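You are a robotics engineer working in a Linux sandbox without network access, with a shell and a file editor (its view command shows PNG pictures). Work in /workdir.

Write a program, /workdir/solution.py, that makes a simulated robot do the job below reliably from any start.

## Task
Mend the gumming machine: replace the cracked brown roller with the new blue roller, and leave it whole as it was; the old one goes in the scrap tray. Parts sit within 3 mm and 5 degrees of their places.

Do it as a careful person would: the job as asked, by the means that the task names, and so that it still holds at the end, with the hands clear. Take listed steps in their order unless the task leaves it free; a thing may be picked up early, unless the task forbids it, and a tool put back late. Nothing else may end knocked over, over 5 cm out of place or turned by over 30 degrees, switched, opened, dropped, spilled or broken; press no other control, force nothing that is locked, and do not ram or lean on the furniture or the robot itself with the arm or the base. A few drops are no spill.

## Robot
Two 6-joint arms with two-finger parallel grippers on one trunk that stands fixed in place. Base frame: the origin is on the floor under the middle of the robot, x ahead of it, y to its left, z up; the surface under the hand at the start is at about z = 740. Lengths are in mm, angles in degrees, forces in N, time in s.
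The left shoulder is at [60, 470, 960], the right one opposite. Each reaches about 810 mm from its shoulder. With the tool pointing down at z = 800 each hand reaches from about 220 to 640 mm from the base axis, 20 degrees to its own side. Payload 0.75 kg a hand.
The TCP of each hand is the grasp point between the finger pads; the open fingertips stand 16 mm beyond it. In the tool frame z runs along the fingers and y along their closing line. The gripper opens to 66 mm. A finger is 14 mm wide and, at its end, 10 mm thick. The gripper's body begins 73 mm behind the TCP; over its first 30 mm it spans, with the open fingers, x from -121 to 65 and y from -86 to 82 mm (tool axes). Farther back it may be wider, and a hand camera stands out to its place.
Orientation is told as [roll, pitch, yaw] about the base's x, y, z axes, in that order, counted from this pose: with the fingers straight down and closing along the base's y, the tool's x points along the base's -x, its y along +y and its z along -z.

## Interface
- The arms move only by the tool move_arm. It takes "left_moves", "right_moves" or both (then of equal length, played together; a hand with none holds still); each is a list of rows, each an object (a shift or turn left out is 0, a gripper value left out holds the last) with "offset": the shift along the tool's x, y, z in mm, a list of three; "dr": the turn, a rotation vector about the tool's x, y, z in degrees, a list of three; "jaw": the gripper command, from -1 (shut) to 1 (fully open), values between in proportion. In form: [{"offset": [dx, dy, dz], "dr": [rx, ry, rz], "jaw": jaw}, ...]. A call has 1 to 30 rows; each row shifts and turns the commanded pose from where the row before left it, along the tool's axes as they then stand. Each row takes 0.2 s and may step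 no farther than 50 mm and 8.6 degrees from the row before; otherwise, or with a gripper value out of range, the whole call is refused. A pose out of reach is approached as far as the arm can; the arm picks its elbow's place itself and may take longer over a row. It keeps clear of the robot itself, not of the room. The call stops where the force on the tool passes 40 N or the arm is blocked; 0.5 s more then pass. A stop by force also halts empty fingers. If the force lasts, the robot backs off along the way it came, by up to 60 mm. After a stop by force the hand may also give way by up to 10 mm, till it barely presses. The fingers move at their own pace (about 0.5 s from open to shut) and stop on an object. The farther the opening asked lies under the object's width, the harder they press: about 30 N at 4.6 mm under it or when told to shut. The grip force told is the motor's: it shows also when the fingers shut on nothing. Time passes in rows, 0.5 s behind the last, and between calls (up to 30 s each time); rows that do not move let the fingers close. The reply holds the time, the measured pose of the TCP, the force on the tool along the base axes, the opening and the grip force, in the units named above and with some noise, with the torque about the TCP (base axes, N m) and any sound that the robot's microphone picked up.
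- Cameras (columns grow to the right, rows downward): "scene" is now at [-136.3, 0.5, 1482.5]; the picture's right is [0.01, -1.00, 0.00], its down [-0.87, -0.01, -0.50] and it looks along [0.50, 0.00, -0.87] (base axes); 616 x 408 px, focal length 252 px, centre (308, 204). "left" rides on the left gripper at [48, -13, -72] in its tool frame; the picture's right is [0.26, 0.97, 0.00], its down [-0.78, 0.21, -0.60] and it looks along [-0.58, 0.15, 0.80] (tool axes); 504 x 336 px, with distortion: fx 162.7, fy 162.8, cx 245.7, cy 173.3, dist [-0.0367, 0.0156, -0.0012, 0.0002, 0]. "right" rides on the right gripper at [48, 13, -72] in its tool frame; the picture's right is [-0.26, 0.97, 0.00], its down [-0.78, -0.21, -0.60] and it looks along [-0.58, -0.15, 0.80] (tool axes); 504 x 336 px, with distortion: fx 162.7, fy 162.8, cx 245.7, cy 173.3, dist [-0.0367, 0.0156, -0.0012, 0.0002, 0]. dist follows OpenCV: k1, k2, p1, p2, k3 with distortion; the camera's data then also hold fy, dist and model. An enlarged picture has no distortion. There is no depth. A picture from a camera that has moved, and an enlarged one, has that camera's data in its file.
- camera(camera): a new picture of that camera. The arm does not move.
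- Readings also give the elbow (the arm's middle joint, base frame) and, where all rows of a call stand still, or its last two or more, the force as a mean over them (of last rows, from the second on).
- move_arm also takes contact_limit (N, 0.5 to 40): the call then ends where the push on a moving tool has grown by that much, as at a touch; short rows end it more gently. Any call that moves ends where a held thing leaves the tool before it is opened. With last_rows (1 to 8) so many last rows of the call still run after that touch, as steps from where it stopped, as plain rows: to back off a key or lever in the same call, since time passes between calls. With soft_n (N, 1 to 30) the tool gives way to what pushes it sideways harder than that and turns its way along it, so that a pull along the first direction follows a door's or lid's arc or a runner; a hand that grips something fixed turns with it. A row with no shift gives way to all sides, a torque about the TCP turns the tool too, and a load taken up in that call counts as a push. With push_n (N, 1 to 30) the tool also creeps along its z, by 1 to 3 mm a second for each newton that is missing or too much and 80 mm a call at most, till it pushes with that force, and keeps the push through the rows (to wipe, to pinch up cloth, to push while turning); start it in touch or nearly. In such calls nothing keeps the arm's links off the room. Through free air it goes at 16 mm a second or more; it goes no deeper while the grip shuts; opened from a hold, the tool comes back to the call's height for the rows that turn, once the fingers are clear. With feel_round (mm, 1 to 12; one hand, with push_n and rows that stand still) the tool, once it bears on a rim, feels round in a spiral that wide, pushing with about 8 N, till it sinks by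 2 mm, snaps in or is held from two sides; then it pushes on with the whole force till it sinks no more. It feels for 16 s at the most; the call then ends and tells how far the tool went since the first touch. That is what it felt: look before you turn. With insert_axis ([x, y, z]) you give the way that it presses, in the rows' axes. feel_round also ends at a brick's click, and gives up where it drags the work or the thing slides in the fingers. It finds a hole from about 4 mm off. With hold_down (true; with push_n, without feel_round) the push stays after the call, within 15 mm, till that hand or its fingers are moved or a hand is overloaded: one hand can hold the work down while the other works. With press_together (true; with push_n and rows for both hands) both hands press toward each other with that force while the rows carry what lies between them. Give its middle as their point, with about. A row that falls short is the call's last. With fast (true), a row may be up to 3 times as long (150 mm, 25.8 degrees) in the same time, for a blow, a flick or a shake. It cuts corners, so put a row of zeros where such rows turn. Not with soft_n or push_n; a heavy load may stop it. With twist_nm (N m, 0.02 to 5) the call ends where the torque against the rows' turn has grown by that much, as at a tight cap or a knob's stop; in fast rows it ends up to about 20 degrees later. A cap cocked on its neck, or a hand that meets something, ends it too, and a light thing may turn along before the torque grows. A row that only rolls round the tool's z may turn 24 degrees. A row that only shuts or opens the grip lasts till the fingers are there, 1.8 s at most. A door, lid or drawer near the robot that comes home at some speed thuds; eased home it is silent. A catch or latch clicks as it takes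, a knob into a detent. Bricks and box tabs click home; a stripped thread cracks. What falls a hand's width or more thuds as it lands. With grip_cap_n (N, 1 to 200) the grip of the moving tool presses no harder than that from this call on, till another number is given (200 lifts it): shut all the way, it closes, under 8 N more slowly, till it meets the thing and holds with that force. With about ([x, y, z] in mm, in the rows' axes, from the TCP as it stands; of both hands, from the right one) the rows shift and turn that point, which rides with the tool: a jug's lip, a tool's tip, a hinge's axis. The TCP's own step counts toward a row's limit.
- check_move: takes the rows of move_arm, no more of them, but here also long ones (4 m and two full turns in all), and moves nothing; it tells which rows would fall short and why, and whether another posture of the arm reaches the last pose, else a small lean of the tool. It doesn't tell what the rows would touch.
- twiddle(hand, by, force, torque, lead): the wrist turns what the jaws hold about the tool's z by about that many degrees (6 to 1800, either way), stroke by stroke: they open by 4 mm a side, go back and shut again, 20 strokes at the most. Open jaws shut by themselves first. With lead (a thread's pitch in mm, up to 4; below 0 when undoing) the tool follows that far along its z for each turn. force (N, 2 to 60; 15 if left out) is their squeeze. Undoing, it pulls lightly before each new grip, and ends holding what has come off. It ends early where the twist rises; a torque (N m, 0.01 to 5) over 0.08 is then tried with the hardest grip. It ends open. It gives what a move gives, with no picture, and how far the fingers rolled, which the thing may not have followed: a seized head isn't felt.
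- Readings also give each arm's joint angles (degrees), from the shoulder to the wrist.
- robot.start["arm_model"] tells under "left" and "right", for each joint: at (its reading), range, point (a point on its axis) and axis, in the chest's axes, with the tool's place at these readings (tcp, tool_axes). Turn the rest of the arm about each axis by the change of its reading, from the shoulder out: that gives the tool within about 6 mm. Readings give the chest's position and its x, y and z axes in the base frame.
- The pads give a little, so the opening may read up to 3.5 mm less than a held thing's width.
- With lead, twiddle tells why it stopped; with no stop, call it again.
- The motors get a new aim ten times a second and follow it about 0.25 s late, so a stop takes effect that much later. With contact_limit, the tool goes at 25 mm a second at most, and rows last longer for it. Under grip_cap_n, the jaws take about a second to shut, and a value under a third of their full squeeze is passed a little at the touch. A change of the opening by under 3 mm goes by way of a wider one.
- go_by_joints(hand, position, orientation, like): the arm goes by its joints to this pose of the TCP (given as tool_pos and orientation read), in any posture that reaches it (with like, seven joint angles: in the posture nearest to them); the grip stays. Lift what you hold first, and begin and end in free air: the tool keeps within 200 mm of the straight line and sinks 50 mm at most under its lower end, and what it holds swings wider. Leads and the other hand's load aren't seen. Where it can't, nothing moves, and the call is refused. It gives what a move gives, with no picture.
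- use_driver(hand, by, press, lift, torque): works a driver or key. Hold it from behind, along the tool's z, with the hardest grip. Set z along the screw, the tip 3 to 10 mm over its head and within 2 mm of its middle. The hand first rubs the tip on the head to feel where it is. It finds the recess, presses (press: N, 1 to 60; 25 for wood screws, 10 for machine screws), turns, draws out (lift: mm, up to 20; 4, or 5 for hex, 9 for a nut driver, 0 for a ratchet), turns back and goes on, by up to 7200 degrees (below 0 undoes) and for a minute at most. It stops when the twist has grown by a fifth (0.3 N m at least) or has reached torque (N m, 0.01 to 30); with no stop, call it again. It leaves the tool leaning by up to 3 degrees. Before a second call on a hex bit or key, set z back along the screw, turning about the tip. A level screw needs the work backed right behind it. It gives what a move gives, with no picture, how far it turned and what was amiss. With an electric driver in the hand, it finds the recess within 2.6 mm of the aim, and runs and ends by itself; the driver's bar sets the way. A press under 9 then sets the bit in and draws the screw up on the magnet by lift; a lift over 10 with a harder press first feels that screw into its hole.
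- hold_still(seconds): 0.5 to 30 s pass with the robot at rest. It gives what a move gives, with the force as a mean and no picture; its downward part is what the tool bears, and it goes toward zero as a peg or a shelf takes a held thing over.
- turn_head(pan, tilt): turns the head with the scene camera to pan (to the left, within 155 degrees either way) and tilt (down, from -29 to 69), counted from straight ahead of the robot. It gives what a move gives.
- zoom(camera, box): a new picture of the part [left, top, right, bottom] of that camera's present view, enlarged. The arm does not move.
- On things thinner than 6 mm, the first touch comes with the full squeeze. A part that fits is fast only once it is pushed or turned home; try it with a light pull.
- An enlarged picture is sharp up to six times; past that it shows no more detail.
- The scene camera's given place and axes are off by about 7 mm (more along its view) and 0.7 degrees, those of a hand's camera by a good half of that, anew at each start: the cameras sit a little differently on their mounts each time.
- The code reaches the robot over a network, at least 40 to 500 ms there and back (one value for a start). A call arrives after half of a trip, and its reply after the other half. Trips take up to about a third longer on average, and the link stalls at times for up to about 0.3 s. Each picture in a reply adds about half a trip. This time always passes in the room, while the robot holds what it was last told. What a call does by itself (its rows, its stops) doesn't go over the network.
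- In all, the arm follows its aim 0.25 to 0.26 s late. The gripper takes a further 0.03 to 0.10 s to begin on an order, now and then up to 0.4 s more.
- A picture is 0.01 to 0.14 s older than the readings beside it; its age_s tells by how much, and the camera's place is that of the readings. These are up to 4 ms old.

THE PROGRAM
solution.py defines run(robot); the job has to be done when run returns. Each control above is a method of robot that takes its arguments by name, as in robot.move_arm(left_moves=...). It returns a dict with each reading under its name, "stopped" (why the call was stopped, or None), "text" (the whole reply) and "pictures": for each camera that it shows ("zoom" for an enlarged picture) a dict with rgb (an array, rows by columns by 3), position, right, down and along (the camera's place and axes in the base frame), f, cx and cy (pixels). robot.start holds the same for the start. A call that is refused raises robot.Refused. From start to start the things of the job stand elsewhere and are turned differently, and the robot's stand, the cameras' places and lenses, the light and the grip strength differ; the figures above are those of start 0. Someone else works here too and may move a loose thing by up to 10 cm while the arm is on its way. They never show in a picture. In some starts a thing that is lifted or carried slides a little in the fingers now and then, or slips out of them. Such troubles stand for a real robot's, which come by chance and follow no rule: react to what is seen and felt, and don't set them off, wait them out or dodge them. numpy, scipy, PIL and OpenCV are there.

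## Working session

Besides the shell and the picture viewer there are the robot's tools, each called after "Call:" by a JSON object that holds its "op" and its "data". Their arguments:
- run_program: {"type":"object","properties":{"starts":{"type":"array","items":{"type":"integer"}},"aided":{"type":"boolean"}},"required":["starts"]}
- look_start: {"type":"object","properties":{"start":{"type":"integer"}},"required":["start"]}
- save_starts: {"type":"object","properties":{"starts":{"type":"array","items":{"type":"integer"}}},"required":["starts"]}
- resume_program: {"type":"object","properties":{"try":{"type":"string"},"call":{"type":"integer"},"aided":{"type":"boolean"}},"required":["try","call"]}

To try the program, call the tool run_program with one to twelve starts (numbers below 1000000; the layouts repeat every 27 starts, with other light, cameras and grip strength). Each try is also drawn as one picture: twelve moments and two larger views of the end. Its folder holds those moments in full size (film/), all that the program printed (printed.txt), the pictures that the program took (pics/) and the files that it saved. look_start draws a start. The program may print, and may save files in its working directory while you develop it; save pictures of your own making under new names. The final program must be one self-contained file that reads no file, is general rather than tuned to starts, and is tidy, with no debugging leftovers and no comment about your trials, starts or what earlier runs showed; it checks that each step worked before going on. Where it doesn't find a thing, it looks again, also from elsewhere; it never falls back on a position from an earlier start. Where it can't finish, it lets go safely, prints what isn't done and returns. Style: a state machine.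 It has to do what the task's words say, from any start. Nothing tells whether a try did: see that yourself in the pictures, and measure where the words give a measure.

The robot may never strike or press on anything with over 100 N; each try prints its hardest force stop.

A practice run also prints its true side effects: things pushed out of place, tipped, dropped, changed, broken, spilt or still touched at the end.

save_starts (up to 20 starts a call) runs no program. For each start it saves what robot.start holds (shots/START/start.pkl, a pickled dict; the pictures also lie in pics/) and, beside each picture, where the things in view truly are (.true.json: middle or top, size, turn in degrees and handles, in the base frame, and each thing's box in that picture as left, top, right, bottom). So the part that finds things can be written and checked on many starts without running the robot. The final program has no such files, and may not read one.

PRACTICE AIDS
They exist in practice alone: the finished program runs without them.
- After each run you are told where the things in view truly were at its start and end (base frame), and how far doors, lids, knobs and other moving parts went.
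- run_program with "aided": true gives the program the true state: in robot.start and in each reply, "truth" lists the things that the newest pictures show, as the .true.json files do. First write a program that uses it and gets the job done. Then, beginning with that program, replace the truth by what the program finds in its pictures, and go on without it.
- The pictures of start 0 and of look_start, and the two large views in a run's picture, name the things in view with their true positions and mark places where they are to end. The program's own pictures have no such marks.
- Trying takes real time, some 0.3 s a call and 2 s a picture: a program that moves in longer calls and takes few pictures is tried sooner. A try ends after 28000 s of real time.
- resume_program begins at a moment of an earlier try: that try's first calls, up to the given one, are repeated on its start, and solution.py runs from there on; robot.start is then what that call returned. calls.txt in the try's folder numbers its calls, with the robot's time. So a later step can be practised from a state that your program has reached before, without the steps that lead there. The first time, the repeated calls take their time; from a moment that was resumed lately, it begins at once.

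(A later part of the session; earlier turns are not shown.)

```bash
cd /workdir/dev; cat p4_vision.py p5_arm.py
```

```text
# ---------------------------------------------------------------- pictures

def ramp(value, zero, one):
    return np.clip((value - zero) / (one - zero), 0, 1)


def tones(rgb):
    """Redness, yellowness and log brightness of colours that are given relative to the bench's."""
    log = np.log(np.maximum(rgb, 0) + 0.03)
    return log[..., 0] - log[..., 1], log[..., 1] - log[..., 2], log.mean(-1)


def likeness(material, rgb):
    """How well colours (relative to the bench's) suit a material, from 0 to 1."""
    red, yellow, light = tones(rgb)
    lit = ramp(light, -1.7, -1.35)
    if material == 'red':
        return ramp(red, 0.35, 0.7) * ramp(yellow, 0.6, 0.4)
    if material == 'blue':
        return ramp(red, -0.2, -0.4) * ramp(yellow, -0.3, -0.5) * ramp(light, -2.2, -1.9)
    if material == 'green':
        return ramp(red, -0.10, -0.18) * ramp(yellow, -0.42, -0.3) * lit
    if material == 'yellow':
        return ramp(yellow, 0.5, 0.9) * ramp(light, -1.3, -1.0)
    if material == 'brass':
        return ramp(yellow, 0.2, 0.5) * ramp(red, 0.7, 0.5)
    if material == 'wood':
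        return ramp(yellow, 0.08, 0.18) * ramp(yellow, 0.7, 0.5) * ramp(red, 0.5, 0.35) * lit
    if material == 'brown':
        return ramp(red + yellow, 0.0, 0.2) * ramp(light, -0.35, -0.6) * ramp(red, 0.7, 0.5) * ramp(yellow, 0.9, 0.7)
    if material == 'black':
        return ramp(light, -0.95, -1.3) * ramp(np.hypot(red + 0.05, yellow + 0.1), 0.3, 0.18)
    pale = ramp(np.hypot(red + 0.04, yellow + 0.06), 0.3, 0.15)
    if material == 'white':
        return pale * ramp(red + yellow, 0.02, -0.13) * ramp(red, -0.19, -0.13) * ramp(light, -1.3, -0.9)
    return pale * lit


class View:
    """A picture with its lens, its colours taken relative to the bench's."""

    def __init__(self, picture, camera, bench):
        self.camera = camera
        rgb = picture['rgb'] / np.asarray(bench)
        glare = (ramp(picture['rgb'].max(2), 240, 254) * ramp(rgb.min(2), 0.9, 1.0) * ramp(rgb[..., 2] / rgb.max(2).clip(0.1), 0.85, 0.95)
                 * ramp(rgb[..., 2], 1.1, 1.25))[..., None]
        self.rgb = ((1 - glare) * rgb + glare * rgb[..., 2:] * (0.84, 0.9, 1)).astype(np.float32)
        self.size = np.array(self.rgb.shape[1::-1])
        self.f = np.array([picture['f'], picture.get('fy', picture['f'])])
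        self.centre = np.array([picture['cx'], picture['cy']]) - 0.5
        self.dist = picture.get('dist', np.zeros(5))
        u, _, vt = np.linalg.svd(np.c_[picture['right'], picture['down'], picture['along']])
        self.told = pose(picture['position'], u @ vt)

    def pixels(self, points):
        """Where points in the camera's frame show."""
        depth = np.maximum(points[..., 2], 1.0)
        x, y = points[..., 0] / depth, points[..., 1] / depth
        if np.any(self.dist):
            k1, k2, p1, p2 = self.dist[:4]
            r2 = np.minimum(x * x + y * y, 4.0)
            gain = 1 + k1 * r2 + k2 * r2 * r2
            x, y = x * gain + 2 * p1 * x * y + p2 * (r2 + 2 * x * x), y * gain + p1 * (r2 + 2 * y * y) + 2 * p2 * x * y
        return np.stack([x, y], -1) * self.f + self.centre

    def inside(self, pixels, margin=3):
        return np.all((pixels >= margin) & (pixels <= self.size - 1 - margin), -1)


def sample(image, pixels):
    """The image's values at an array of pixel places."""
    spots = pixels.reshape(-1, 2).astype(np.float32)
    padded = np.zeros((-(-len(spots) // 1024) * 1024, 2), np.float32)
    padded[:len(spots)] = spots
    values = cv2.remap(image, padded.reshape(-1, 1024, 2), None, cv2.INTER_LINEAR, borderMode=cv2.BORDER_REPLICATE)
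    return values.reshape(len(padded), -1)[:len(spots)].reshape(pixels.shape[:-1] + image.shape[2:])


# ---------------------------------------------------------------- fitting models to pictures

COLOURED = ('red', 'blue', 'green', 'yellow', 'brass', 'wood', 'brown', 'black')


class Edges:
    """The edge points of some shapes that a view should show, and how they move with a fit's unknowns."""

    def __init__(self, view, shapes, fitted, frames, nudged):
        self.view = view
        to_camera = inv(frames[view.camera])
        found = []
        for name in fitted:
            shape, T = shapes[name], to_camera @ frames[name]
            index, point, outward, rim = shape.outline(inv(T)[:3, 3])
            place = apply(T, point)
            keep = (place[:, 2] > 15) & view.inside(view.pixels(place))
            index, point, place = index[keep], point[keep], place[keep]
            rates = [(apply(inv(other[view.camera]) @ other[name], point) - place) / 1e-3 for other in nudged]
            found.append((place, outward[keep] @ T[:3, :3].T, shape.tangent[index] @ T[:3, :3].T, rim[keep],
                          shape.material[index], shape.length[index], np.full(len(index), name, 'U16'),
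                          np.stack(rates, -1)))
        place, outward, tangent, rim, material, length, owner, rate = map(np.concatenate, zip(*found))
        gap = outward * np.maximum(place[:, 2:] / view.f[0], 0.8)
        rays = np.vstack([place - gap, place + gap])
        reach, seen = np.full(len(rays), np.inf), np.full(len(rays), '', 'U8')
        for name, shape in shapes.items():
            T = inv(frames[name]) @ frames[view.camera]
            t, what = shape.hits(T[:3, 3], rays @ T[:3, :3].T)
            seen = np.where(t < reach, what, seen)
            reach = np.minimum(t, reach)
        ahead = ((1 - reach) * np.linalg.norm(rays, axis=1)).reshape(2, -1)
        within, beyond = seen.reshape(2, -1)
        keep = (within == material) & (ahead[0] < 7) & (ahead[1] < 3)
        keep &= ~(rim & (beyond == material) & (ahead[1] > -4))
        pixel = view.pixels(place)
        run = (view.pixels(place + 0.1 * tangent) - pixel) * 10 * length[:, None]
        keep &= np.linalg.norm(run, axis=1) > 0.7
        normal = unit(run) @ [[0, 1], [-1, 0]]
        normal *= np.where(np.sum((view.pixels(place + 0.1 * outward) - pixel) * normal, 1) < 0, -1, 1)[:, None]
        self.place, self.rate, self.pixel = place[keep], rate[keep], pixel[keep]
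        self.normal, self.run = normal[keep], run[keep]
        self.material, self.beyond, self.owner = material[keep], beyond[keep], owner[keep]
        self.weight = np.clip(np.linalg.norm(self.run, axis=1) / 6, 0.2, 1)
        self.contrasted = (self.material != self.beyond) & np.isin(self.material, (*COLOURED, 'white'))
        moved = view.pixels(self.place[:, None] + 1e-3 * self.rate.transpose(0, 2, 1)) - self.pixel[:, None]
        self.slope = np.einsum('nkc,nc->nk', moved, self.normal) / 1e-3
        self.spread = np.linalg.norm(moved, axis=2) / 1e-3

    def rough_scores(self, changes, blur):
        """For each change of the unknowns: how well coloured outlines meet the picture, blurred by so many pixels."""
        scores = np.zeros(len(changes))
        for material in set(self.material[self.contrasted]):
            index = np.flatnonzero(self.contrasted & (self.material == material))
            index = index[::-(-len(index) // 150)]
            share = self.weight[self.contrasted & (self.material == material)].sum() ** 0.5
            pixel = self.view.pixels(self.place[index] + np.einsum('nck,pk->pnc', self.rate[index], changes))
            chance = cv2.GaussianBlur(likeness(material, self.view.rgb).astype(np.float32), (0, 0), blur * 0.6)
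            gap = self.normal[index] * blur
            gain = (sample(chance, pixel - gap) - sample(chance, pixel + gap)) * self.view.inside(pixel, 0)
            scores += gain @ self.weight[index] * share / self.weight[index].sum()
        return scores

    def evidence(self, reach):
        """Offsets along each point's normal, in pixels, and how much like its edge the picture looks at each."""
        pitch = np.maximum(reach / 20, 0.5)[:, None]
        offsets = np.arange(-26, 27) * pitch
        line = self.pixel[:, None] + offsets[..., None] * self.normal[:, None]
        run = self.run * np.minimum(1, 12 / np.linalg.norm(self.run, axis=1, keepdims=True))
        colour = sum(sample(self.view.rgb, line + share * run[:, None]) for share in (-0.4, -0.2, 0, 0.2, 0.4)) / 5
        rise = ndimage.gaussian_filter1d(colour, 1.5, axis=1, order=1)
        level = ndimage.gaussian_filter1d(colour.mean(2), 4, axis=1) + 0.3
        contrast = np.linalg.norm(rise, axis=2) * 5 / level
        inner, outer = np.roll(colour, 4, 1), np.roll(colour, -4, 1)
        suits = np.ones_like(contrast)
        for material in set(self.material):
            rows = self.material == material
            within = likeness(material, inner[rows])
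            without = likeness(material, outer[rows])
            same = (self.beyond[rows] == material)[:, None]
            if material in COLOURED:
                suits[rows] = np.where(same, 0.5 * within * without, np.clip(1.5 * (within - without), 0, 1))
            elif material == 'white':
                suits[rows] = 0.4 * likeness('metal', inner[rows]) + 0.6 * np.clip(1.5 * (within - without), 0, 1)
            else:
                suits[rows] = 0.7 * within
            if material != 'black':
                suits[rows] *= 1 - 0.8 * likeness('black', outer[rows])
        for material in set(self.beyond) & set(COLOURED):
            rows = (self.beyond == material) & (self.material != material)
            suits[rows] *= 0.4 + 0.6 * likeness(material, outer[rows])
        valid = self.view.inside(line, 2) & (np.abs(offsets) <= np.maximum(reach, 2)[:, None])
        self.hidden = (self.material != 'black') & (likeness('black', inner[:, 26]) > 0.5)
        return offsets, contrast * valid, contrast / (contrast + 0.12) * suits * valid

    def matches(self, reach):
        """The best edge near each point: its offset in pixels and its quality."""
        offsets, contrast, score = self.evidence(reach)
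        left, right = np.roll(contrast, 1, 1), np.roll(contrast, -1, 1)
        peak = (contrast >= left) & (contrast > right) & (left > 0) & (right > 0)
        near = np.exp(-0.5 * (offsets / np.maximum(0.6 * reach, 1.5)[:, None]) ** 2)
        best = np.argmax(score * peak * near, 1)
        at = np.arange(len(best)), best
        shift = 0.5 * (left[at] - right[at]) / np.minimum(left[at] - 2 * contrast[at] + right[at], -1e-9)
        return offsets[at] + np.clip(shift, -0.5, 0.5) * (offsets[:, 1] - offsets[:, 0]), (score * peak)[at]


class Fit:
    """Fits unknowns x (each with a prior spread about 0) so that the shapes meet the views.
    place(x) gives the pose of each shape and each camera by name; shapes that aren't fitted only hide others."""

    def __init__(self, views, shapes, fitted, place, spread, rough=True, seed=0):
        self.views, self.shapes, self.fitted = views, shapes, fitted
        self.spread = np.asarray(spread, float)
        self.place = lambda u: place(u * self.spread)
        self.u = np.zeros(len(self.spread))
        self.random = np.random.default_rng(seed)
        scatter = np.eye(len(self.u))
        if rough:
            scatter = self.search_colours(scatter)
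        self.search_edges(scatter)
        self.refine()
        self.x = self.u * self.spread
        self.frames = place(self.x)
        self.score = sum(self.support[name] * self.count[name] for name in fitted) / (sum(self.count.values()) + 2)

    def edges(self):
        frames = self.place(self.u)
        nudged = [self.place(self.u + 1e-3 * d) for d in np.eye(len(self.u))]
        sets = [Edges(view, self.shapes, self.fitted, frames, nudged) for view in self.views]
        return [e for e in sets if len(e.pixel)]

    def anneal(self, score, scatter, mean, count=400):
        """One round of a random search: the mean and scatter of the best changes tried."""
        tried = mean + self.random.standard_normal((count, len(self.u))) @ scatter.T
        tried[0] = mean
        value = score(tried)
        value -= 0.01 * np.ptp(value) * np.sum((self.u + tried) ** 2, 1) / np.sqrt(len(self.u))
        best = tried[np.argsort(-value)[:count // 12]]
        centre = np.average(best, 0, np.linspace(1, 0.1, len(best)))
        return centre, np.linalg.cholesky(0.65 * np.cov(best.T).reshape(len(mean), -1) + 0.35 * scatter @ scatter.T)

    def search_colours(self, scatter):
        scatter = scatter * 1.3
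        for _ in range(3):
            sets, mean = self.edges(), np.zeros(len(self.u))
            for _ in range(4):
                blurs = [np.clip(0.6 * np.median(np.linalg.norm(e.slope @ scatter, axis=1)), 1.5, 14) for e in sets]
                mean, scatter = self.anneal(
                    lambda tried: sum((e.rough_scores(tried, b) for e, b in zip(sets, blurs)), np.zeros(len(tried))),
                    scatter, mean)
            self.u = self.u + mean
        return np.linalg.cholesky(2 * scatter @ scatter.T + 0.01 * np.eye(len(self.u)))

    def search_edges(self, scatter):
        sets, mean = self.edges(), np.zeros(len(self.u))
        if not sets:
            return
        slope, weight = np.vstack([e.slope for e in sets]), np.concatenate([e.weight for e in sets])
        reach = np.clip(3 * np.linalg.norm(slope @ scatter, axis=1), 4, 40)
        parts = np.split(reach, np.cumsum([len(e.pixel) for e in sets])[:-1])
        offsets, _, table = map(np.vstack, zip(*[e.evidence(r) for e, r in zip(sets, parts)]))
        pitch, rows = offsets[:, 1] - offsets[:, 0], np.arange(len(table))
        for blur in (4, 4, 3, 3, 2, 2, 1.5, 1.5, 1, 1, 1, 1):
            soft = ndimage.gaussian_filter1d(table, blur, axis=1, mode='constant')

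            def score(tried):
                return soft[rows, np.clip(np.rint(tried @ slope.T / pitch).astype(int) + 26, 0, 52)] @ weight
            mean, scatter = self.anneal(score, scatter, mean)
        self.u = self.u + mean

    def refine(self):
        self.information = np.eye(len(self.u))
        self.support, self.count = dict.fromkeys(self.fitted, 0.0), dict.fromkeys(self.fitted, 0.0)
        for width in (8, 5, 3.5):
            sets = self.sets = self.edges()
            if not sets:
                return
            offset, quality = map(np.concatenate, zip(*[e.matches(np.full(len(e.pixel), width)) for e in sets]))
            slope, weight = np.vstack([e.slope for e in sets]), np.concatenate([e.weight for e in sets])
            noise = np.concatenate([np.hypot(0.6, 0.25 * e.view.f[0] / e.place[:, 2]) for e in sets])
            change = np.zeros(len(self.u))
            for scale in (width / 2, width / 3, 1.2, 1, 1):
                miss = (offset - slope @ change) / noise
                trust = weight * quality / (1 + (miss / scale) ** 2) ** 2 / noise ** 2 / 2
                self.information = slope.T @ (slope * trust[:, None]) + np.eye(len(self.u))
                change = np.linalg.solve(self.information, slope.T @ (trust * offset) - self.u)
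            self.u = self.u + change
        self.miss, self.quality = offset - slope @ change, quality
        met = ramp(quality, 0.05, 0.3) * ramp(np.abs(self.miss) / noise, 3, 1.5)
        owner, shown = np.concatenate([e.owner for e in sets]), weight * ~np.concatenate([e.hidden for e in sets])
        for name in self.fitted:
            self.count[name] = float(shown[owner == name].sum())
            self.support[name] = float((met * shown)[owner == name].sum() / (self.count[name] + 2))


# ---------------------------------------------------------------- arms

UPPER_ARM, FOREARM, HAND = np.array([59.55, 0, 300]), 300.0, 199.7
POINTING_DOWN = np.diag([-1.0, 1, -1])
STICTION = np.array([0.33, 0.68, 0.52, 0.14, 0.2, 0.33])    # half the band in which each joint stays put
SAG = np.array([0, 0.35, 0.15, 0, 0, 0])                    # where the middle of that band lies
JOLT = np.array([0.1, 0.11, 0.13, 0.16, 0.18, 0.16])        # how far off a joint comes to rest when it has moved
STIFFNESS = np.array([67, 195, 225, 50, 75, 10])            # N m per radian
LEVER = np.array([1, 1, 1, 0.8, 1.2, 1.6])                  # what a degree about each of the tool's axes counts, in mm


class Setback(Exception):
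    """A step didn't work."""


class Kinematics:
    def __init__(self, side):
        self.sign = 1 if side == 'right' else -1
        self.shoulder = np.array([60.0, -470 * self.sign, 960])

    def forward(self, q):
        s = self.sign
        upper = turn(Z * s * q[0]) @ turn(Y * q[1])
        fore = upper @ turn(Y * q[2])
        R = fore @ turn(Z * s * q[3]) @ turn(Y * q[4]) @ turn(Z * s * q[5])
        return pose(self.shoulder + upper @ UPPER_ARM + FOREARM * fore[:, 2] + HAND * R[:, 2], R)

    def wrist(self, T):
        """From the shoulder to the wrist."""
        return T[..., :3, 3] - HAND * T[..., :3, 2] - self.shoulder

    def joints(self, T):
        """The joint angles for a pose, or for each of many."""
        (x, y, z), upper = np.moveaxis(self.wrist(T), -1, 0), np.linalg.norm(UPPER_ARM)
        bend = np.arccos(np.clip((x * x + y * y + z * z - upper ** 2 - FOREARM ** 2) / (2 * upper * FOREARM), -1, 1))
        lift = np.arctan2(np.hypot(x, y), z) - np.arctan2(FOREARM * np.sin(bend), upper + FOREARM * np.cos(bend))
        waist, crank = np.arctan2(y, x), np.arctan2(UPPER_ARM[0], UPPER_ARM[2])
        cw, sw, cf, sf = np.cos(waist), np.sin(waist), np.cos(lift + bend), np.sin(lift + bend)
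        fore = np.array([[cw * cf, sw * cf, -sf], [-sw, cw, 0 * cw], [cw * sf, sw * sf, cf]])
        M = np.einsum('ij...,...jk->ik...', fore, T[..., :3, :3])
        roll, pitch, spin = np.arctan2(M[1, 2], M[0, 2]), np.arccos(np.clip(M[2, 2], -1, 1)), np.arctan2(M[2, 1], -M[2, 0])
        return np.degrees(np.stack([self.sign * waist, lift - crank, bend + crank, self.sign * roll, pitch, self.sign * spin], -1))

    def within_reach(self, T, reach=600.0):
        w = self.wrist(T)
        return shifted(T, -unit(w) * max(0.0, np.linalg.norm(w) - reach))

    def give(self, q):
        """How many degrees each joint yields to a newton along the vertical."""
        levers = np.array([self.forward(q + d)[2, 3] - self.forward(q)[2, 3] for d in np.eye(6) * 0.1]) / np.radians(0.1)
        return np.degrees(levers / 1000 / STIFFNESS)


def rows_for(A, B, shift, angle):
    change = unstep(inv(A) @ B)
    return int(np.ceil(max(np.linalg.norm(change[:3]) / shift, np.linalg.norm(change[3:]) / angle, 0.01)))


def between(A, B, share):
    return pose(A[:3, 3] + share * (B[:3, 3] - A[:3, 3]), A[:3, :3] @ turn(share * rotvec(inv(A) @ B)))


class Drive(Kinematics):
    """Moves one arm to poses as its motors read them, making up for the friction of its joints and for its load."""

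    def __init__(self, robot, side):
        super().__init__(side)
        self.robot, self.side, self.heard = robot, side, []
        self.take(robot.start)
        self.aim, self.heading, self.sag, self.band = self.read, np.zeros(6), SAG.copy(), STICTION.copy()
        self.lift = 0.0

    def take(self, reply):
        side = self.side
        self.read = pose(reply[side + '_tool_pos'],
                         Rotation.from_euler('xyz', reply[side + '_orientation'], degrees=True).as_matrix() @ POINTING_DOWN)
        self.force, self.opening = np.array(reply[side + '_ft_force']), reply[side + '_opening']
        if reply.get('heard'):
            self.heard.append(str(reply['heard']))

    def has_heard(self, sound):
        return any(sound in heard for heard in self.heard)

    def send(self, aims, opening=None):
        """Plays aims, one to a row where the step allows it."""
        steps, last = [], self.aim
        for aim in aims:
            count = rows_for(last, aim, 48, 8.3)
            steps += [between(last, aim, (i + 1) / count) for i in range(count)]
            last = aim
        for first in range(0, len(steps), 30):
            rows = []
            for aim in steps[first:first + 30]:
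                change = unstep(inv(self.aim) @ aim)
                rows.append({'offset': change[:3].tolist(), 'dr': change[3:].tolist()})
                if opening is not None:
                    rows[-1]['jaw'] = float(np.clip(opening / 33 - 1, -1, 1))
                self.aim = aim
            reply = self.robot.move_arm(**{self.side + '_moves': rows})
            self.take(reply)
            if reply['stopped']:
                self.aim, self.heading = self.read, np.zeros(6)
                raise Setback(reply['stopped'])

    def offset(self, q):
        """How far beyond these joint angles the motors must aim to get there."""
        return self.heading * self.band - self.sag + (self.lift * self.give(q) if self.lift else 0)

    def aim_for(self, q):
        return self.within_reach(self.forward(q + self.offset(q)), 603.5)

    def learn(self, moved, gain):
        """Takes up what the joints that were driven have fallen short by."""
        q = self.joints(self.read)
        miss = np.clip((q + self.offset(q) - self.joints(self.aim)) * moved, -1, 1)
        self.sag = self.sag + gain * miss
        self.band = np.clip(self.band - 0.12 * miss * self.heading, 0.5 * STICTION, 1.7 * STICTION)

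    def run(self, path, pace=35.0, opening=None):
        """Goes through free air along straight lines through the poses, by so many mm a row."""
        q, last, aims = self.joints(self.read), self.read, []
        for goal in path:
            count = rows_for(last, goal, pace, pace / 5.5)
            for i in range(count):
                ahead = self.joints(self.within_reach(between(last, goal, (i + 1) / count)))
                moves = np.abs(ahead - q) > JOLT
                self.heading, q = np.where(moves, np.sign(ahead - q), self.heading), np.where(moves, ahead, q)
                aims.append(self.aim_for(q))
            last = goal
        self.send(aims, opening)
        self.learn(np.abs(self.heading) == 1, 0.5)

    def miss(self, goal):
        return unstep(inv(self.read) @ goal) * LEVER

    def nudge(self, goal, share=0.7, gain=0.2):
        """One small move toward a pose close by, with those joints alone that are worth moving."""
        q, miss = self.joints(self.read), self.miss(goal)
        slope = np.array([unstep(inv(self.read) @ self.forward(q + d)) for d in np.eye(6) * 0.1]).T * 10 * LEVER[:, None]
        noise = np.sum(slope ** 2, 0) * JOLT ** 2
        best, change = np.inf, np.zeros(6)
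        for moved in itertools.product((0, 1), repeat=6):
            if any(moved):
                tried = np.linalg.lstsq(slope * moved, miss, rcond=None)[0]
                cost = np.sum((miss - slope @ tried) ** 2) + noise @ moved
                if cost < best:
                    best, change = cost, tried * moved
        self.heading = np.where(change != 0, np.sign(change), 0.5 * np.sign(self.heading))
        self.send([self.aim_for(q + share * change)] * 2)
        self.learn(change != 0, gain)

    def settle(self, goal, within=1.2, tries=4):
        """Closes in on a pose."""
        for _ in range(tries):
            if np.linalg.norm(self.miss(goal)) < within:
                break
            self.nudge(goal)

    def relax(self, opening=None):
        """Lets the motors aim where the arm is, so that it presses on nothing."""
        self.heading = np.zeros(6)
        self.send([self.aim_for(self.joints(self.read))] * 2, opening)
```

```bash
cd /workdir/dev; cat p6_hand.py; cat p8_plan.py
```

```text
def open_width(name):
    return PARTS[name].width + 20


def looking_width(name):
    """How far the fingers stand apart while the camera looks between them at a part."""
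    return max(open_width(name), 50)


class Hand(Drive):
    """An arm with what its camera has shown of where the fingers truly are."""

    # Spreads of the joints' zero errors, of the tool's shift and turn on the wrist and of the shoulder's place,
    FAULTS = np.array([2, 2.5, 3.5, 5, 3.5, 3.5, 2, 2, 2.5, 0.6, 0.6, 0.6, 7, 7, 3])
    LOCAL = np.diag([1.2, 1.2, 1.2, 0.3, 0.3, 0.3]) ** 2      # and of what these leave unexplained.

    def __init__(self, robot, side):
        super().__init__(robot, side)
        self.lens = View(robot.start['pictures'][side], side, 1)
        self.mount = self.told_mount = inv(self.read) @ self.lens.told
        self.held, self.grip, self.loads, self.calibrated = None, None, 0, False
        self.faults, self.sightings = np.zeros(len(self.FAULTS)), []
        typical = pose((430, -self.sign * 150, 900), POINTING_DOWN)
        self.note(typical, typical, np.diag([10, 10, 10, 30, 30, 30]) ** 2.0)

    def load(self, name, grip):
        """Takes up that the hand holds a part, with this pose in the tool's frame, or nothing."""
        self.held, self.grip, self.loads = name, grip, self.loads + 1
        self.lift = self.weight()

    def weight(self):
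        return PARTS[self.held].weight if self.held else 0.0

    def fits(self, name):
        """Whether the shut fingers stand as far apart as a part is wide."""
        return abs(self.opening + 1 - PARTS[name].width) < 4.5

    def let_go(self):
        self.lift = 0.0
        self.relax()
        self.send([self.aim], open_width(self.held))
        self.load(None, None)

    def pictured(self, picture):
        """A picture's camera data tell how the motors read when it was taken."""
        self.read = View(picture, self.side, 1).told @ inv(self.told_mount)

    def modelled(self, q, faults):
        x = faults * self.FAULTS
        return shifted(self.forward(q + x[:6]) @ step(x[6:12]), x[12:])

    def slopes(self, q):
        base = self.modelled(q, self.faults)
        return np.array([gap(base, self.modelled(q, self.faults + d)) for d in np.eye(len(self.faults)) * 0.01]).T * 100

    def likeness(self, q, load):
        """How far the unexplained error at these joint angles goes with that at each sighting."""
        apart = np.sum((np.array([s[0] for s in self.sightings]) - q) ** 2, 1)
        same = np.array([s[1] == load for s in self.sightings])
        return np.exp(-apart / 1250) * (0.8 + 0.2 * same) + 0.15 * np.exp(-apart / 18) * same

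    def note(self, read, true, scatter):
        """Takes up that the tool was seen at the true pose while the motors read the other."""
        self.sightings = self.sightings[:1] + self.sightings[1:][-29:]
        self.sightings.append((self.joints(read), self.loads, true, scatter + np.diag([0.25] * 3 + [0.07] * 3) ** 2))
        rest = np.kron([self.likeness(*s[:2]) for s in self.sightings], self.LOCAL)
        rest += linalg.block_diag(*[s[3] for s in self.sightings])
        for _ in range(3 if len(self.sightings) < 5 else 1):
            self.table = np.vstack([self.slopes(s[0]) for s in self.sightings])
            misses = np.concatenate([gap(self.modelled(s[0], self.faults), s[2]) for s in self.sightings])
            self.inverse = np.linalg.inv(self.table @ self.table.T + rest)
            self.weights = self.inverse @ (misses + self.table @ self.faults)
            self.faults = self.table.T @ self.weights

    def truly(self, q):
        local = self.LOCAL @ (self.likeness(q, self.loads) @ self.weights.reshape(-1, 6))
        return bridged(self.modelled(q, self.faults), local)

    @property
    def tool(self):
        return self.truly(self.joints(self.read))

    def doubt(self):
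        """The scatter of the tool's true pose."""
        q = self.joints(self.read)
        slopes = self.slopes(q)
        link = slopes @ self.table.T + np.kron(self.likeness(q, self.loads), self.LOCAL)
        return slopes @ slopes.T + 1.15 * self.LOCAL - link @ self.inverse @ link.T

    def joints_for(self, true):
        """The readings at which the tool truly has a pose, or comes nearest to it."""
        x = self.faults * self.FAULTS
        goal = true
        for _ in range(3):
            bare = shifted(goal, -x[12:]) @ inv(step(x[6:12]))
            q = self.joints(self.within_reach(bare, 604)) - x[:6]
            goal = bridged(true, gap(self.truly(q), self.modelled(q, self.faults)))
        return q

    def as_read(self, true):
        return self.forward(self.joints_for(true))

    def strain(self, tools):
        """For each true pose: how near it takes the joints to their limits (inf beyond them)."""
        x = self.faults * self.FAULTS
        bare = shifted(tools, -x[12:]) @ inv(step(x[6:12]))
        _, shoulder, elbow, roll, pitch, spin = np.moveaxis(self.joints(bare) - x[:6], -1, 0)
        beyond = (np.linalg.norm(self.wrist(bare), axis=-1) > 601) | (elbow < 30) | (elbow > 160) | (shoulder > 67.5)
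        beyond |= (pitch < 20) | (pitch > 120) | (np.abs(roll) > 100) | (np.abs(spin) > 165)
        return np.where(beyond, np.inf, 3 * ramp(elbow, 58, 30) ** 2 + 2 * ramp(pitch, 40, 20) + ramp(np.abs(spin), 120, 165))

    def go(self, *path, pace=35.0, opening=None):
        """Moves the true tool along straight lines through the poses."""
        reads, last = [], self.tool
        for goal in path:
            count = rows_for(last, goal, 70, 25)
            reads += [self.as_read(between(last, goal, (i + 1) / count)) for i in range(count)]
            last = goal
        self.run(reads, pace, opening)

    def go_exactly(self, goal, within=1.2, tries=4):
        if np.linalg.norm(self.miss(self.as_read(goal))) > 4:
            self.go(goal, pace=12)
        self.settle(self.as_read(goal), within, tries)

    def swing(self, start, goal):
        """The poses from one pose to another, turning about the vertical the way round that the wrist allows."""
        change, M = self.joints(goal) - self.joints(start), goal[:3, :3] @ start[:3, :3].T
        near = self.sign * (change[0] - change[5])
        yaw = near + wrap(np.degrees(np.arctan2(M[1, 0] - M[0, 1], M[0, 0] + M[1, 1])) - near)
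        unturned = pose(goal[:3, 3], turn(Z * -yaw) @ goal[:3, :3])
        shares = np.linspace(0, 1, 2 + int(abs(yaw) // 20))[1:]
        return [bridged(between(start, unturned, share), np.r_[0, 0, 0, Z * yaw * share]) for share in shares]

    def creep(self, goal, most, stride=6.0, until=None):
        """Goes straight up or down to a pose in strides. Against what resists it leans along the vertical alone,
        by `most` newtons at the most. Tells whether it got there, or heard the sound `until`."""
        way, push = np.sign(goal[2, 3] - self.tool[2, 3]), 0.0
        try:
            for _ in range(80):
                left = (goal[2, 3] - self.tool[2, 3]) * way
                if left < 1 or until and self.has_heard(until):
                    return True
                if push > most:
                    break
                ahead = shifted(goal, -Z * way * max(left - stride, 0))
                self.lift = self.weight() + way * push
                self.nudge(self.as_read(ahead), 0.9, 0)
                short = (ahead[2, 3] - self.tool[2, 3]) * way
                push = push * (0.6 if short < 0.4 * stride else 1) + np.clip(0.4 * (short - 0.1 * stride), -3, 2.5)
            return False
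        finally:
            self.lift = self.weight()

    def draw_up(self, goal):
        """Lifts straight up. If the load jams, the arm eases off and begins anew. Tells whether it got there."""
        for most in (8, 10, 12, 16):
            if self.creep(goal, most):
                return True
            self.relax()
        return False


# ---------------------------------------------------------------- choosing hands, grips and places

CRUISE = BENCH + 190        # the tool's height when it goes across
MARGINS = (2, 4, 8, 12, 16)

# The hand takes the part, turned by `taken`, with the tool at `grip` on it, and brings it to `place`.
Move = namedtuple('Move', 'cost name hand grip taken place')


def cruising(tools):
    return shifted(tools, Z * np.maximum(CRUISE - tools[..., 2, 3:], 0))


def backed_off(tool, distance):
    """A pose so far from a grip on the way by which the open fingers come and go."""
    return shifted(tool, unit(Z - tool[:3, 1] * tool[2, 1]) * distance)


def grip_on(lean, slide, dip):
    """The tool's pose on a part: closing along the part's x, leaning along its y, the fingertips so far past its middle."""
    R = turn(X * lean) @ turn(Z * 90) @ POINTING_DOWN
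    return pose((0, slide - (R @ (3, 0, 8))[1], -dip - min((R @ (x, 0, 15.7))[2] for x in (-2, 8))), R)


def grips_for(name):
    """The grips on a part, their costs, and the turns that leave the part the same."""
    part, leans = PARTS[name], (-16, -8, 0, 8, 16, 23, 30, 37, 44)
    flips = [pose(R=turn(Z * flip)) for flip in (0, 180)]
    rolls = [pose(R=turn(Y * roll)) @ flip for roll in (0, -12, 12, -24, 24) for flip in flips]
    if part.kind == 'cap':
        grips = [(pose(Z * 4, turn(X * quarter)) @ flip @ grip_on(lean, 0, 2.5), 0.0)
                 for quarter in (0, 90, 180, 270) for lean in (-34, -25, *leans) for flip in flips]
    else:
        grips = [(grip_on(lean, slide, dip), (slide / 30) ** 2 * (part.weight + 0.5) + 0.25 * (16 - dip) * (part.kind == 'roller'))
                 for lean in leans for slide in (0, -12, 12, -25, 25, -40, 40) for dip in ((6.5,) if part.kind == 'pipe' else (16, 11))]
    if part.kind == 'pipe':
        grips = [(roll @ grip, cost) for grip, cost in grips for roll in rolls]
    return *map(np.array, zip(*grips)), np.array(rolls if part.kind == 'roller' else [np.eye(4)])


def gripper_points(hand, name):
    """Points on the fingertips, on the rest of the fingers and on the gripper's body, as it opens and shuts on a part."""
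    def fingers(z, x0, x1, inner, outer, count):
        opening = open_width(name) if z > 0 else looking_width(name)
        return grid((x0, x1), np.outer(BOTH, np.linspace(PARTS[name].width / 2 + inner, opening / 2 + outer, count)).ravel(), [z])
    tips = np.vstack([fingers(15.7, -2, 8, 0, 5, 2), fingers(2, -7, 11, 0, 10, 3)])
    shanks = np.vstack([fingers(-14, -13, 14, 3, 15, 3), fingers(-34, -17, 18, 6, 26, 4), fingers(-54, -22, 22, 9, 39, 5)])
    body = np.vstack([grid((-28, -9, 9, 28), np.linspace(-86, 86, 11), [-73]), grid((-28, 28), (-86, 0, 86), [-102]),
                      grid(np.linspace(-121, -45, 6), (-24, -8, 8, 24), [-80]), grid([-121], (-24, 24), [-135]),
                      grid((42, 66), hand.sign * 13 + np.array([-11, 11]), (-68, -90)), grid((-35, 35), (-35, 35), (-150, -220))])
    return tips, shanks, body


class Planner:
    """Finds ways to move one part among the other things, which are mapped as heights over the bench.
    It leaves room for the moves booked for other parts, and can reckon without one of the things."""

    def __init__(self, world, name, booked, without=None):
        self.world, self.name, self.hands = world, name, list(world.hands.values())
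        self.others, self.earlier = [move for other, move in booked.items() if move and other != name], booked.get(name)
        things = [(other, T) for other, T in world.poses.items() if other not in (name, without) and not world.covers(other, name)]
        self.heights = np.maximum(world.clutter, height_map(things + [(move.name, move.place) for move in self.others]))
        self.widened = np.stack([cv2.dilate(self.heights, disc(margin)) for margin in MARGINS], -1)
        self.grips, grip_costs, self.turns = grips_for(name)
        holder = world.holder()
        if holder and holder.held == name:
            self.grips, grip_costs = np.vstack([self.grips, [inv(holder.grip)]]), np.r_[grip_costs, np.inf]
            self.taking = np.full((2, len(self.turns), len(self.grips)), np.inf)
            self.taking[self.hands.index(holder), 0, -1] = 0
        else:
            self.taking = np.array([self.costs(hand, world.poses[name][None])[0] for hand in self.hands]) + grip_costs
        self.finishing = np.array([self.costs(hand, world.goal(name)[None])[0].min(0) for hand in self.hands]) + grip_costs

    def crowding(self, hand, tools):
        """For each pose: how near the gripper comes to other things (inf if too near). Fingertips may graze the bench."""
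        cost = np.zeros(len(tools))
        for points, raised, least, ample in zip(gripper_points(hand, self.name), (4, 0, 0), (3.5, 3.5, 6), (10, 12, 16)):
            alive = np.isfinite(cost)
            placed = points @ tools[alive, :3, :3].transpose(0, 2, 1) + tools[alive, None, :3, 3] + Z * raised
            room = np.minimum(placed[..., 2:] - BENCH - self.widened[cell_of(placed)], MARGINS).max(2).min(1)
            cost[alive] += np.where(room < least, np.inf, 5 * ramp(room, ample, least) ** 2)
        return cost

    def costs(self, hand, poses, wanted=True):
        """The cost of each pose of the part, turn of it and wanted grip on it."""
        tools = poses[:, None, None] @ self.turns[:, None] @ self.grips
        tried = wanted & (tools[..., 2, 2] < -0.62) & (np.linalg.norm(hand.wrist(tools), axis=-1) < 620)
        costs, tools = np.full(tried.shape, np.inf), tools[tried]
        lean, roll = np.degrees(np.arcsin(np.clip(tools[:, 2, :2].T, -1, 1)))
        cost = 0.02 * np.abs(lean + 8) + 0.07 * np.abs(roll) + np.maximum(hand.strain(tools), 0.5 * hand.strain(cruising(tools)))
        cost[np.isfinite(cost)] += self.crowding(hand, tools[np.isfinite(cost)])
        costs[tried] = cost
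        return costs

    def cheapest(self, places, onward):
        """The best move to one of the places, each given with its cost and the cheapest first, or None.
        With onward, the place must allow for a second move to the part's goal."""
        first, second = self.taking.min(1), self.finishing
        best, least = Move(np.inf, *[None] * 5), first.min() + (0.5 * second.min() if onward else 0)
        for at in range(0, len(places), 16):
            costs, poses = map(np.array, zip(*places[at:at + 16]))
            if costs[0] + least + 0.8 >= best.cost:
                break
            there = np.array([self.costs(hand, poses, np.isfinite(first[h]) | np.isfinite(second[h])) for h, hand in enumerate(self.hands)])
            if onward:
                costs = costs + 0.5 * (there + second[:, None, None]).min((0, 2, 3))
            total = there + first[:, None, None] + costs[:, None, None]
            h, place, turned, grip = np.unravel_index(np.argmin(total), total.shape)
            if total.min() < best.cost:
                best = Move(total.min(), self.name, self.hands[h], self.grips[grip], self.turns[np.argmin(self.taking[h, :, grip])],
                            poses[place] @ self.turns[turned])
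        return best if best.hand else None

    def headroom(self):
        """For each cell: how high a thing may stand there without being in the way of the booked moves."""
        headroom = np.full(self.heights.shape, 1000, np.float32)
        for move in self.others:
            for T in (self.world.poses[move.name] @ move.taken, move.place):
                points = apply(T @ move.grip, np.vstack(gripper_points(move.hand, move.name)))
                np.minimum.at(headroom, cell_of(points), points[:, 2] - BENCH - 10)
        return cv2.erode(headroom, disc(8))

    def spots(self):
        """Places to lay the part down for a while, each with its cost, the cheapest first."""
        part, world, headroom = PARTS[self.name], self.world, self.headroom()
        half = SHAPES[self.name].corners.max(0)
        outline = grid((-half[0], half[0]), np.linspace(-half[1], half[1], 3 + int(half[1] // 10)), [0])
        space = CELL * np.minimum(ndimage.distance_transform_edt((self.heights == 0) & (headroom > 2 * part.foot)),
                                  ndimage.distance_transform_edt(world.bench) * 0.6)
        middles = apply(world.poses['machine'], grid(np.arange(-210, 40, 10), np.arange(-360, 361, 15), [part.foot]))
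        for costs in (self.taking, self.finishing):
            reaches = [np.linalg.norm(middles - hand.shoulder, axis=1) for hand, cost in zip(self.hands, costs) if np.isfinite(cost).any()]
            middles = middles[np.min(reaches + [np.full(len(middles), np.inf)], 0) < 740]
        spots = []
        for yaw in np.arange(-90, 90, 30 if part.kind == 'cap' else 10):
            margins = space[cell_of(middles[:, None] + outline @ turn(Z * yaw).T)].min(1)
            costs = 5 * ramp(margins, 28, 6) ** 2 + 0.01 * abs(yaw) + 0.004 * np.abs(middles[:, 1] - world.poses['machine'][1, 3])
            spots += [(cost + 6 * (part.kind == 'roller'), *middle, yaw) for cost, middle in zip(costs[margins > 6], middles[margins > 6])]
        spots.sort()
        kept = set((np.linspace(0, 1, 240) ** 2 * len(spots)).astype(int))
        booked = (*self.earlier.place[:2, 3], yaw_of(self.earlier.place)) if self.earlier else (0, 0, 0)
        spots = [(cost, flat(x, y, z, yaw)) for i, (cost, x, y, z, yaw) in enumerate(spots)
                 if i in kept or np.hypot(x - booked[0], y - booked[1]) < 20 and abs(wrap(yaw - booked[2], 180)) < 1]
        if part.kind == 'cap':
            spots += [(cost + 10, T @ pose(R=turn(X * side * 90))) for cost, T in spots[::4] for side in BOTH]
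        if part.kind == 'roller' and 'rest' in world.poses:
            for x in NOTCHES:
                T = world.poses['rest'] @ pose((x, 0, 3 + 1.5 * part.foot))
                under = cell_of(apply(T, outline))
                if self.widened[under][:, 2].max() < 23 and headroom[under].min() > 3 + 2.5 * part.foot:
                    spots.append((0.0, T))
        return sorted(spots, key=lambda spot: spot[0])

    def straight(self):
        return self.cheapest([(0.0, self.world.goal(self.name))], False)

    def aside(self):
        return self.cheapest(self.spots(), True)


def attempt(world, name, to_goal, booked, without=None):
    planner = Planner(world, name, booked, without)
    return to_goal and planner.straight() or planner.aside()


def share_out(world, name, booked):
    """Books a move for each part that has one to come; the part named is to be laid aside. If the bookings so far
    leave one without room, the rods get first choice in every order, and the best outcome is kept."""
    task = world.next_part()
    aside = [part for part in PARTS if part == name or world.covers(part, task)]
    parts = [part for part in PARTS if part in aside or not world.done(part)]

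    def book(order, booked):
        booked = {part: move for part, move in booked.items() if part in parts}
        for part in order:
            booked[part] = attempt(world, part, part not in aside, booked)
        return booked

    def total(booked):
        return sum(move.cost ** 1.5 if move else 500 for move in booked.values())

    options = [book(parts, booked)] if booked else []
    if not options or not all(options[0].values()):
        first = book([part for part in parts if part == 'brown roller'], {})
        rods = [part for part in parts if part not in first and kind_of(part) != 'cap']
        options.append(book(parts, min((book(order, first) for order in itertools.permutations(rods)), key=total)))
    return min(options, key=total)


def plan(world, name, to_goal, booked):
    """The next move to get a part to its goal, or else out of the way, or None. The moves to come are kept in `booked`.
    A neighbour that leaves no room is moved first."""
    move = to_goal and Planner(world, name, {}).straight()
    if not move:
        shared = share_out(world, name, booked)
        booked.clear()
        booked.update(shared)
        move = booked[name] or attempt(world, name, False, {})
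    for other in PARTS:
        if not move and not world.holder() and other != name and not world.in_machine(other) and not world.done(other):
            wanted = attempt(world, name, to_goal, {}, other)
            move = wanted and attempt(world, other, False, {name: wanted})
    if move:
        booked.pop(move.name, None)
    return move
```

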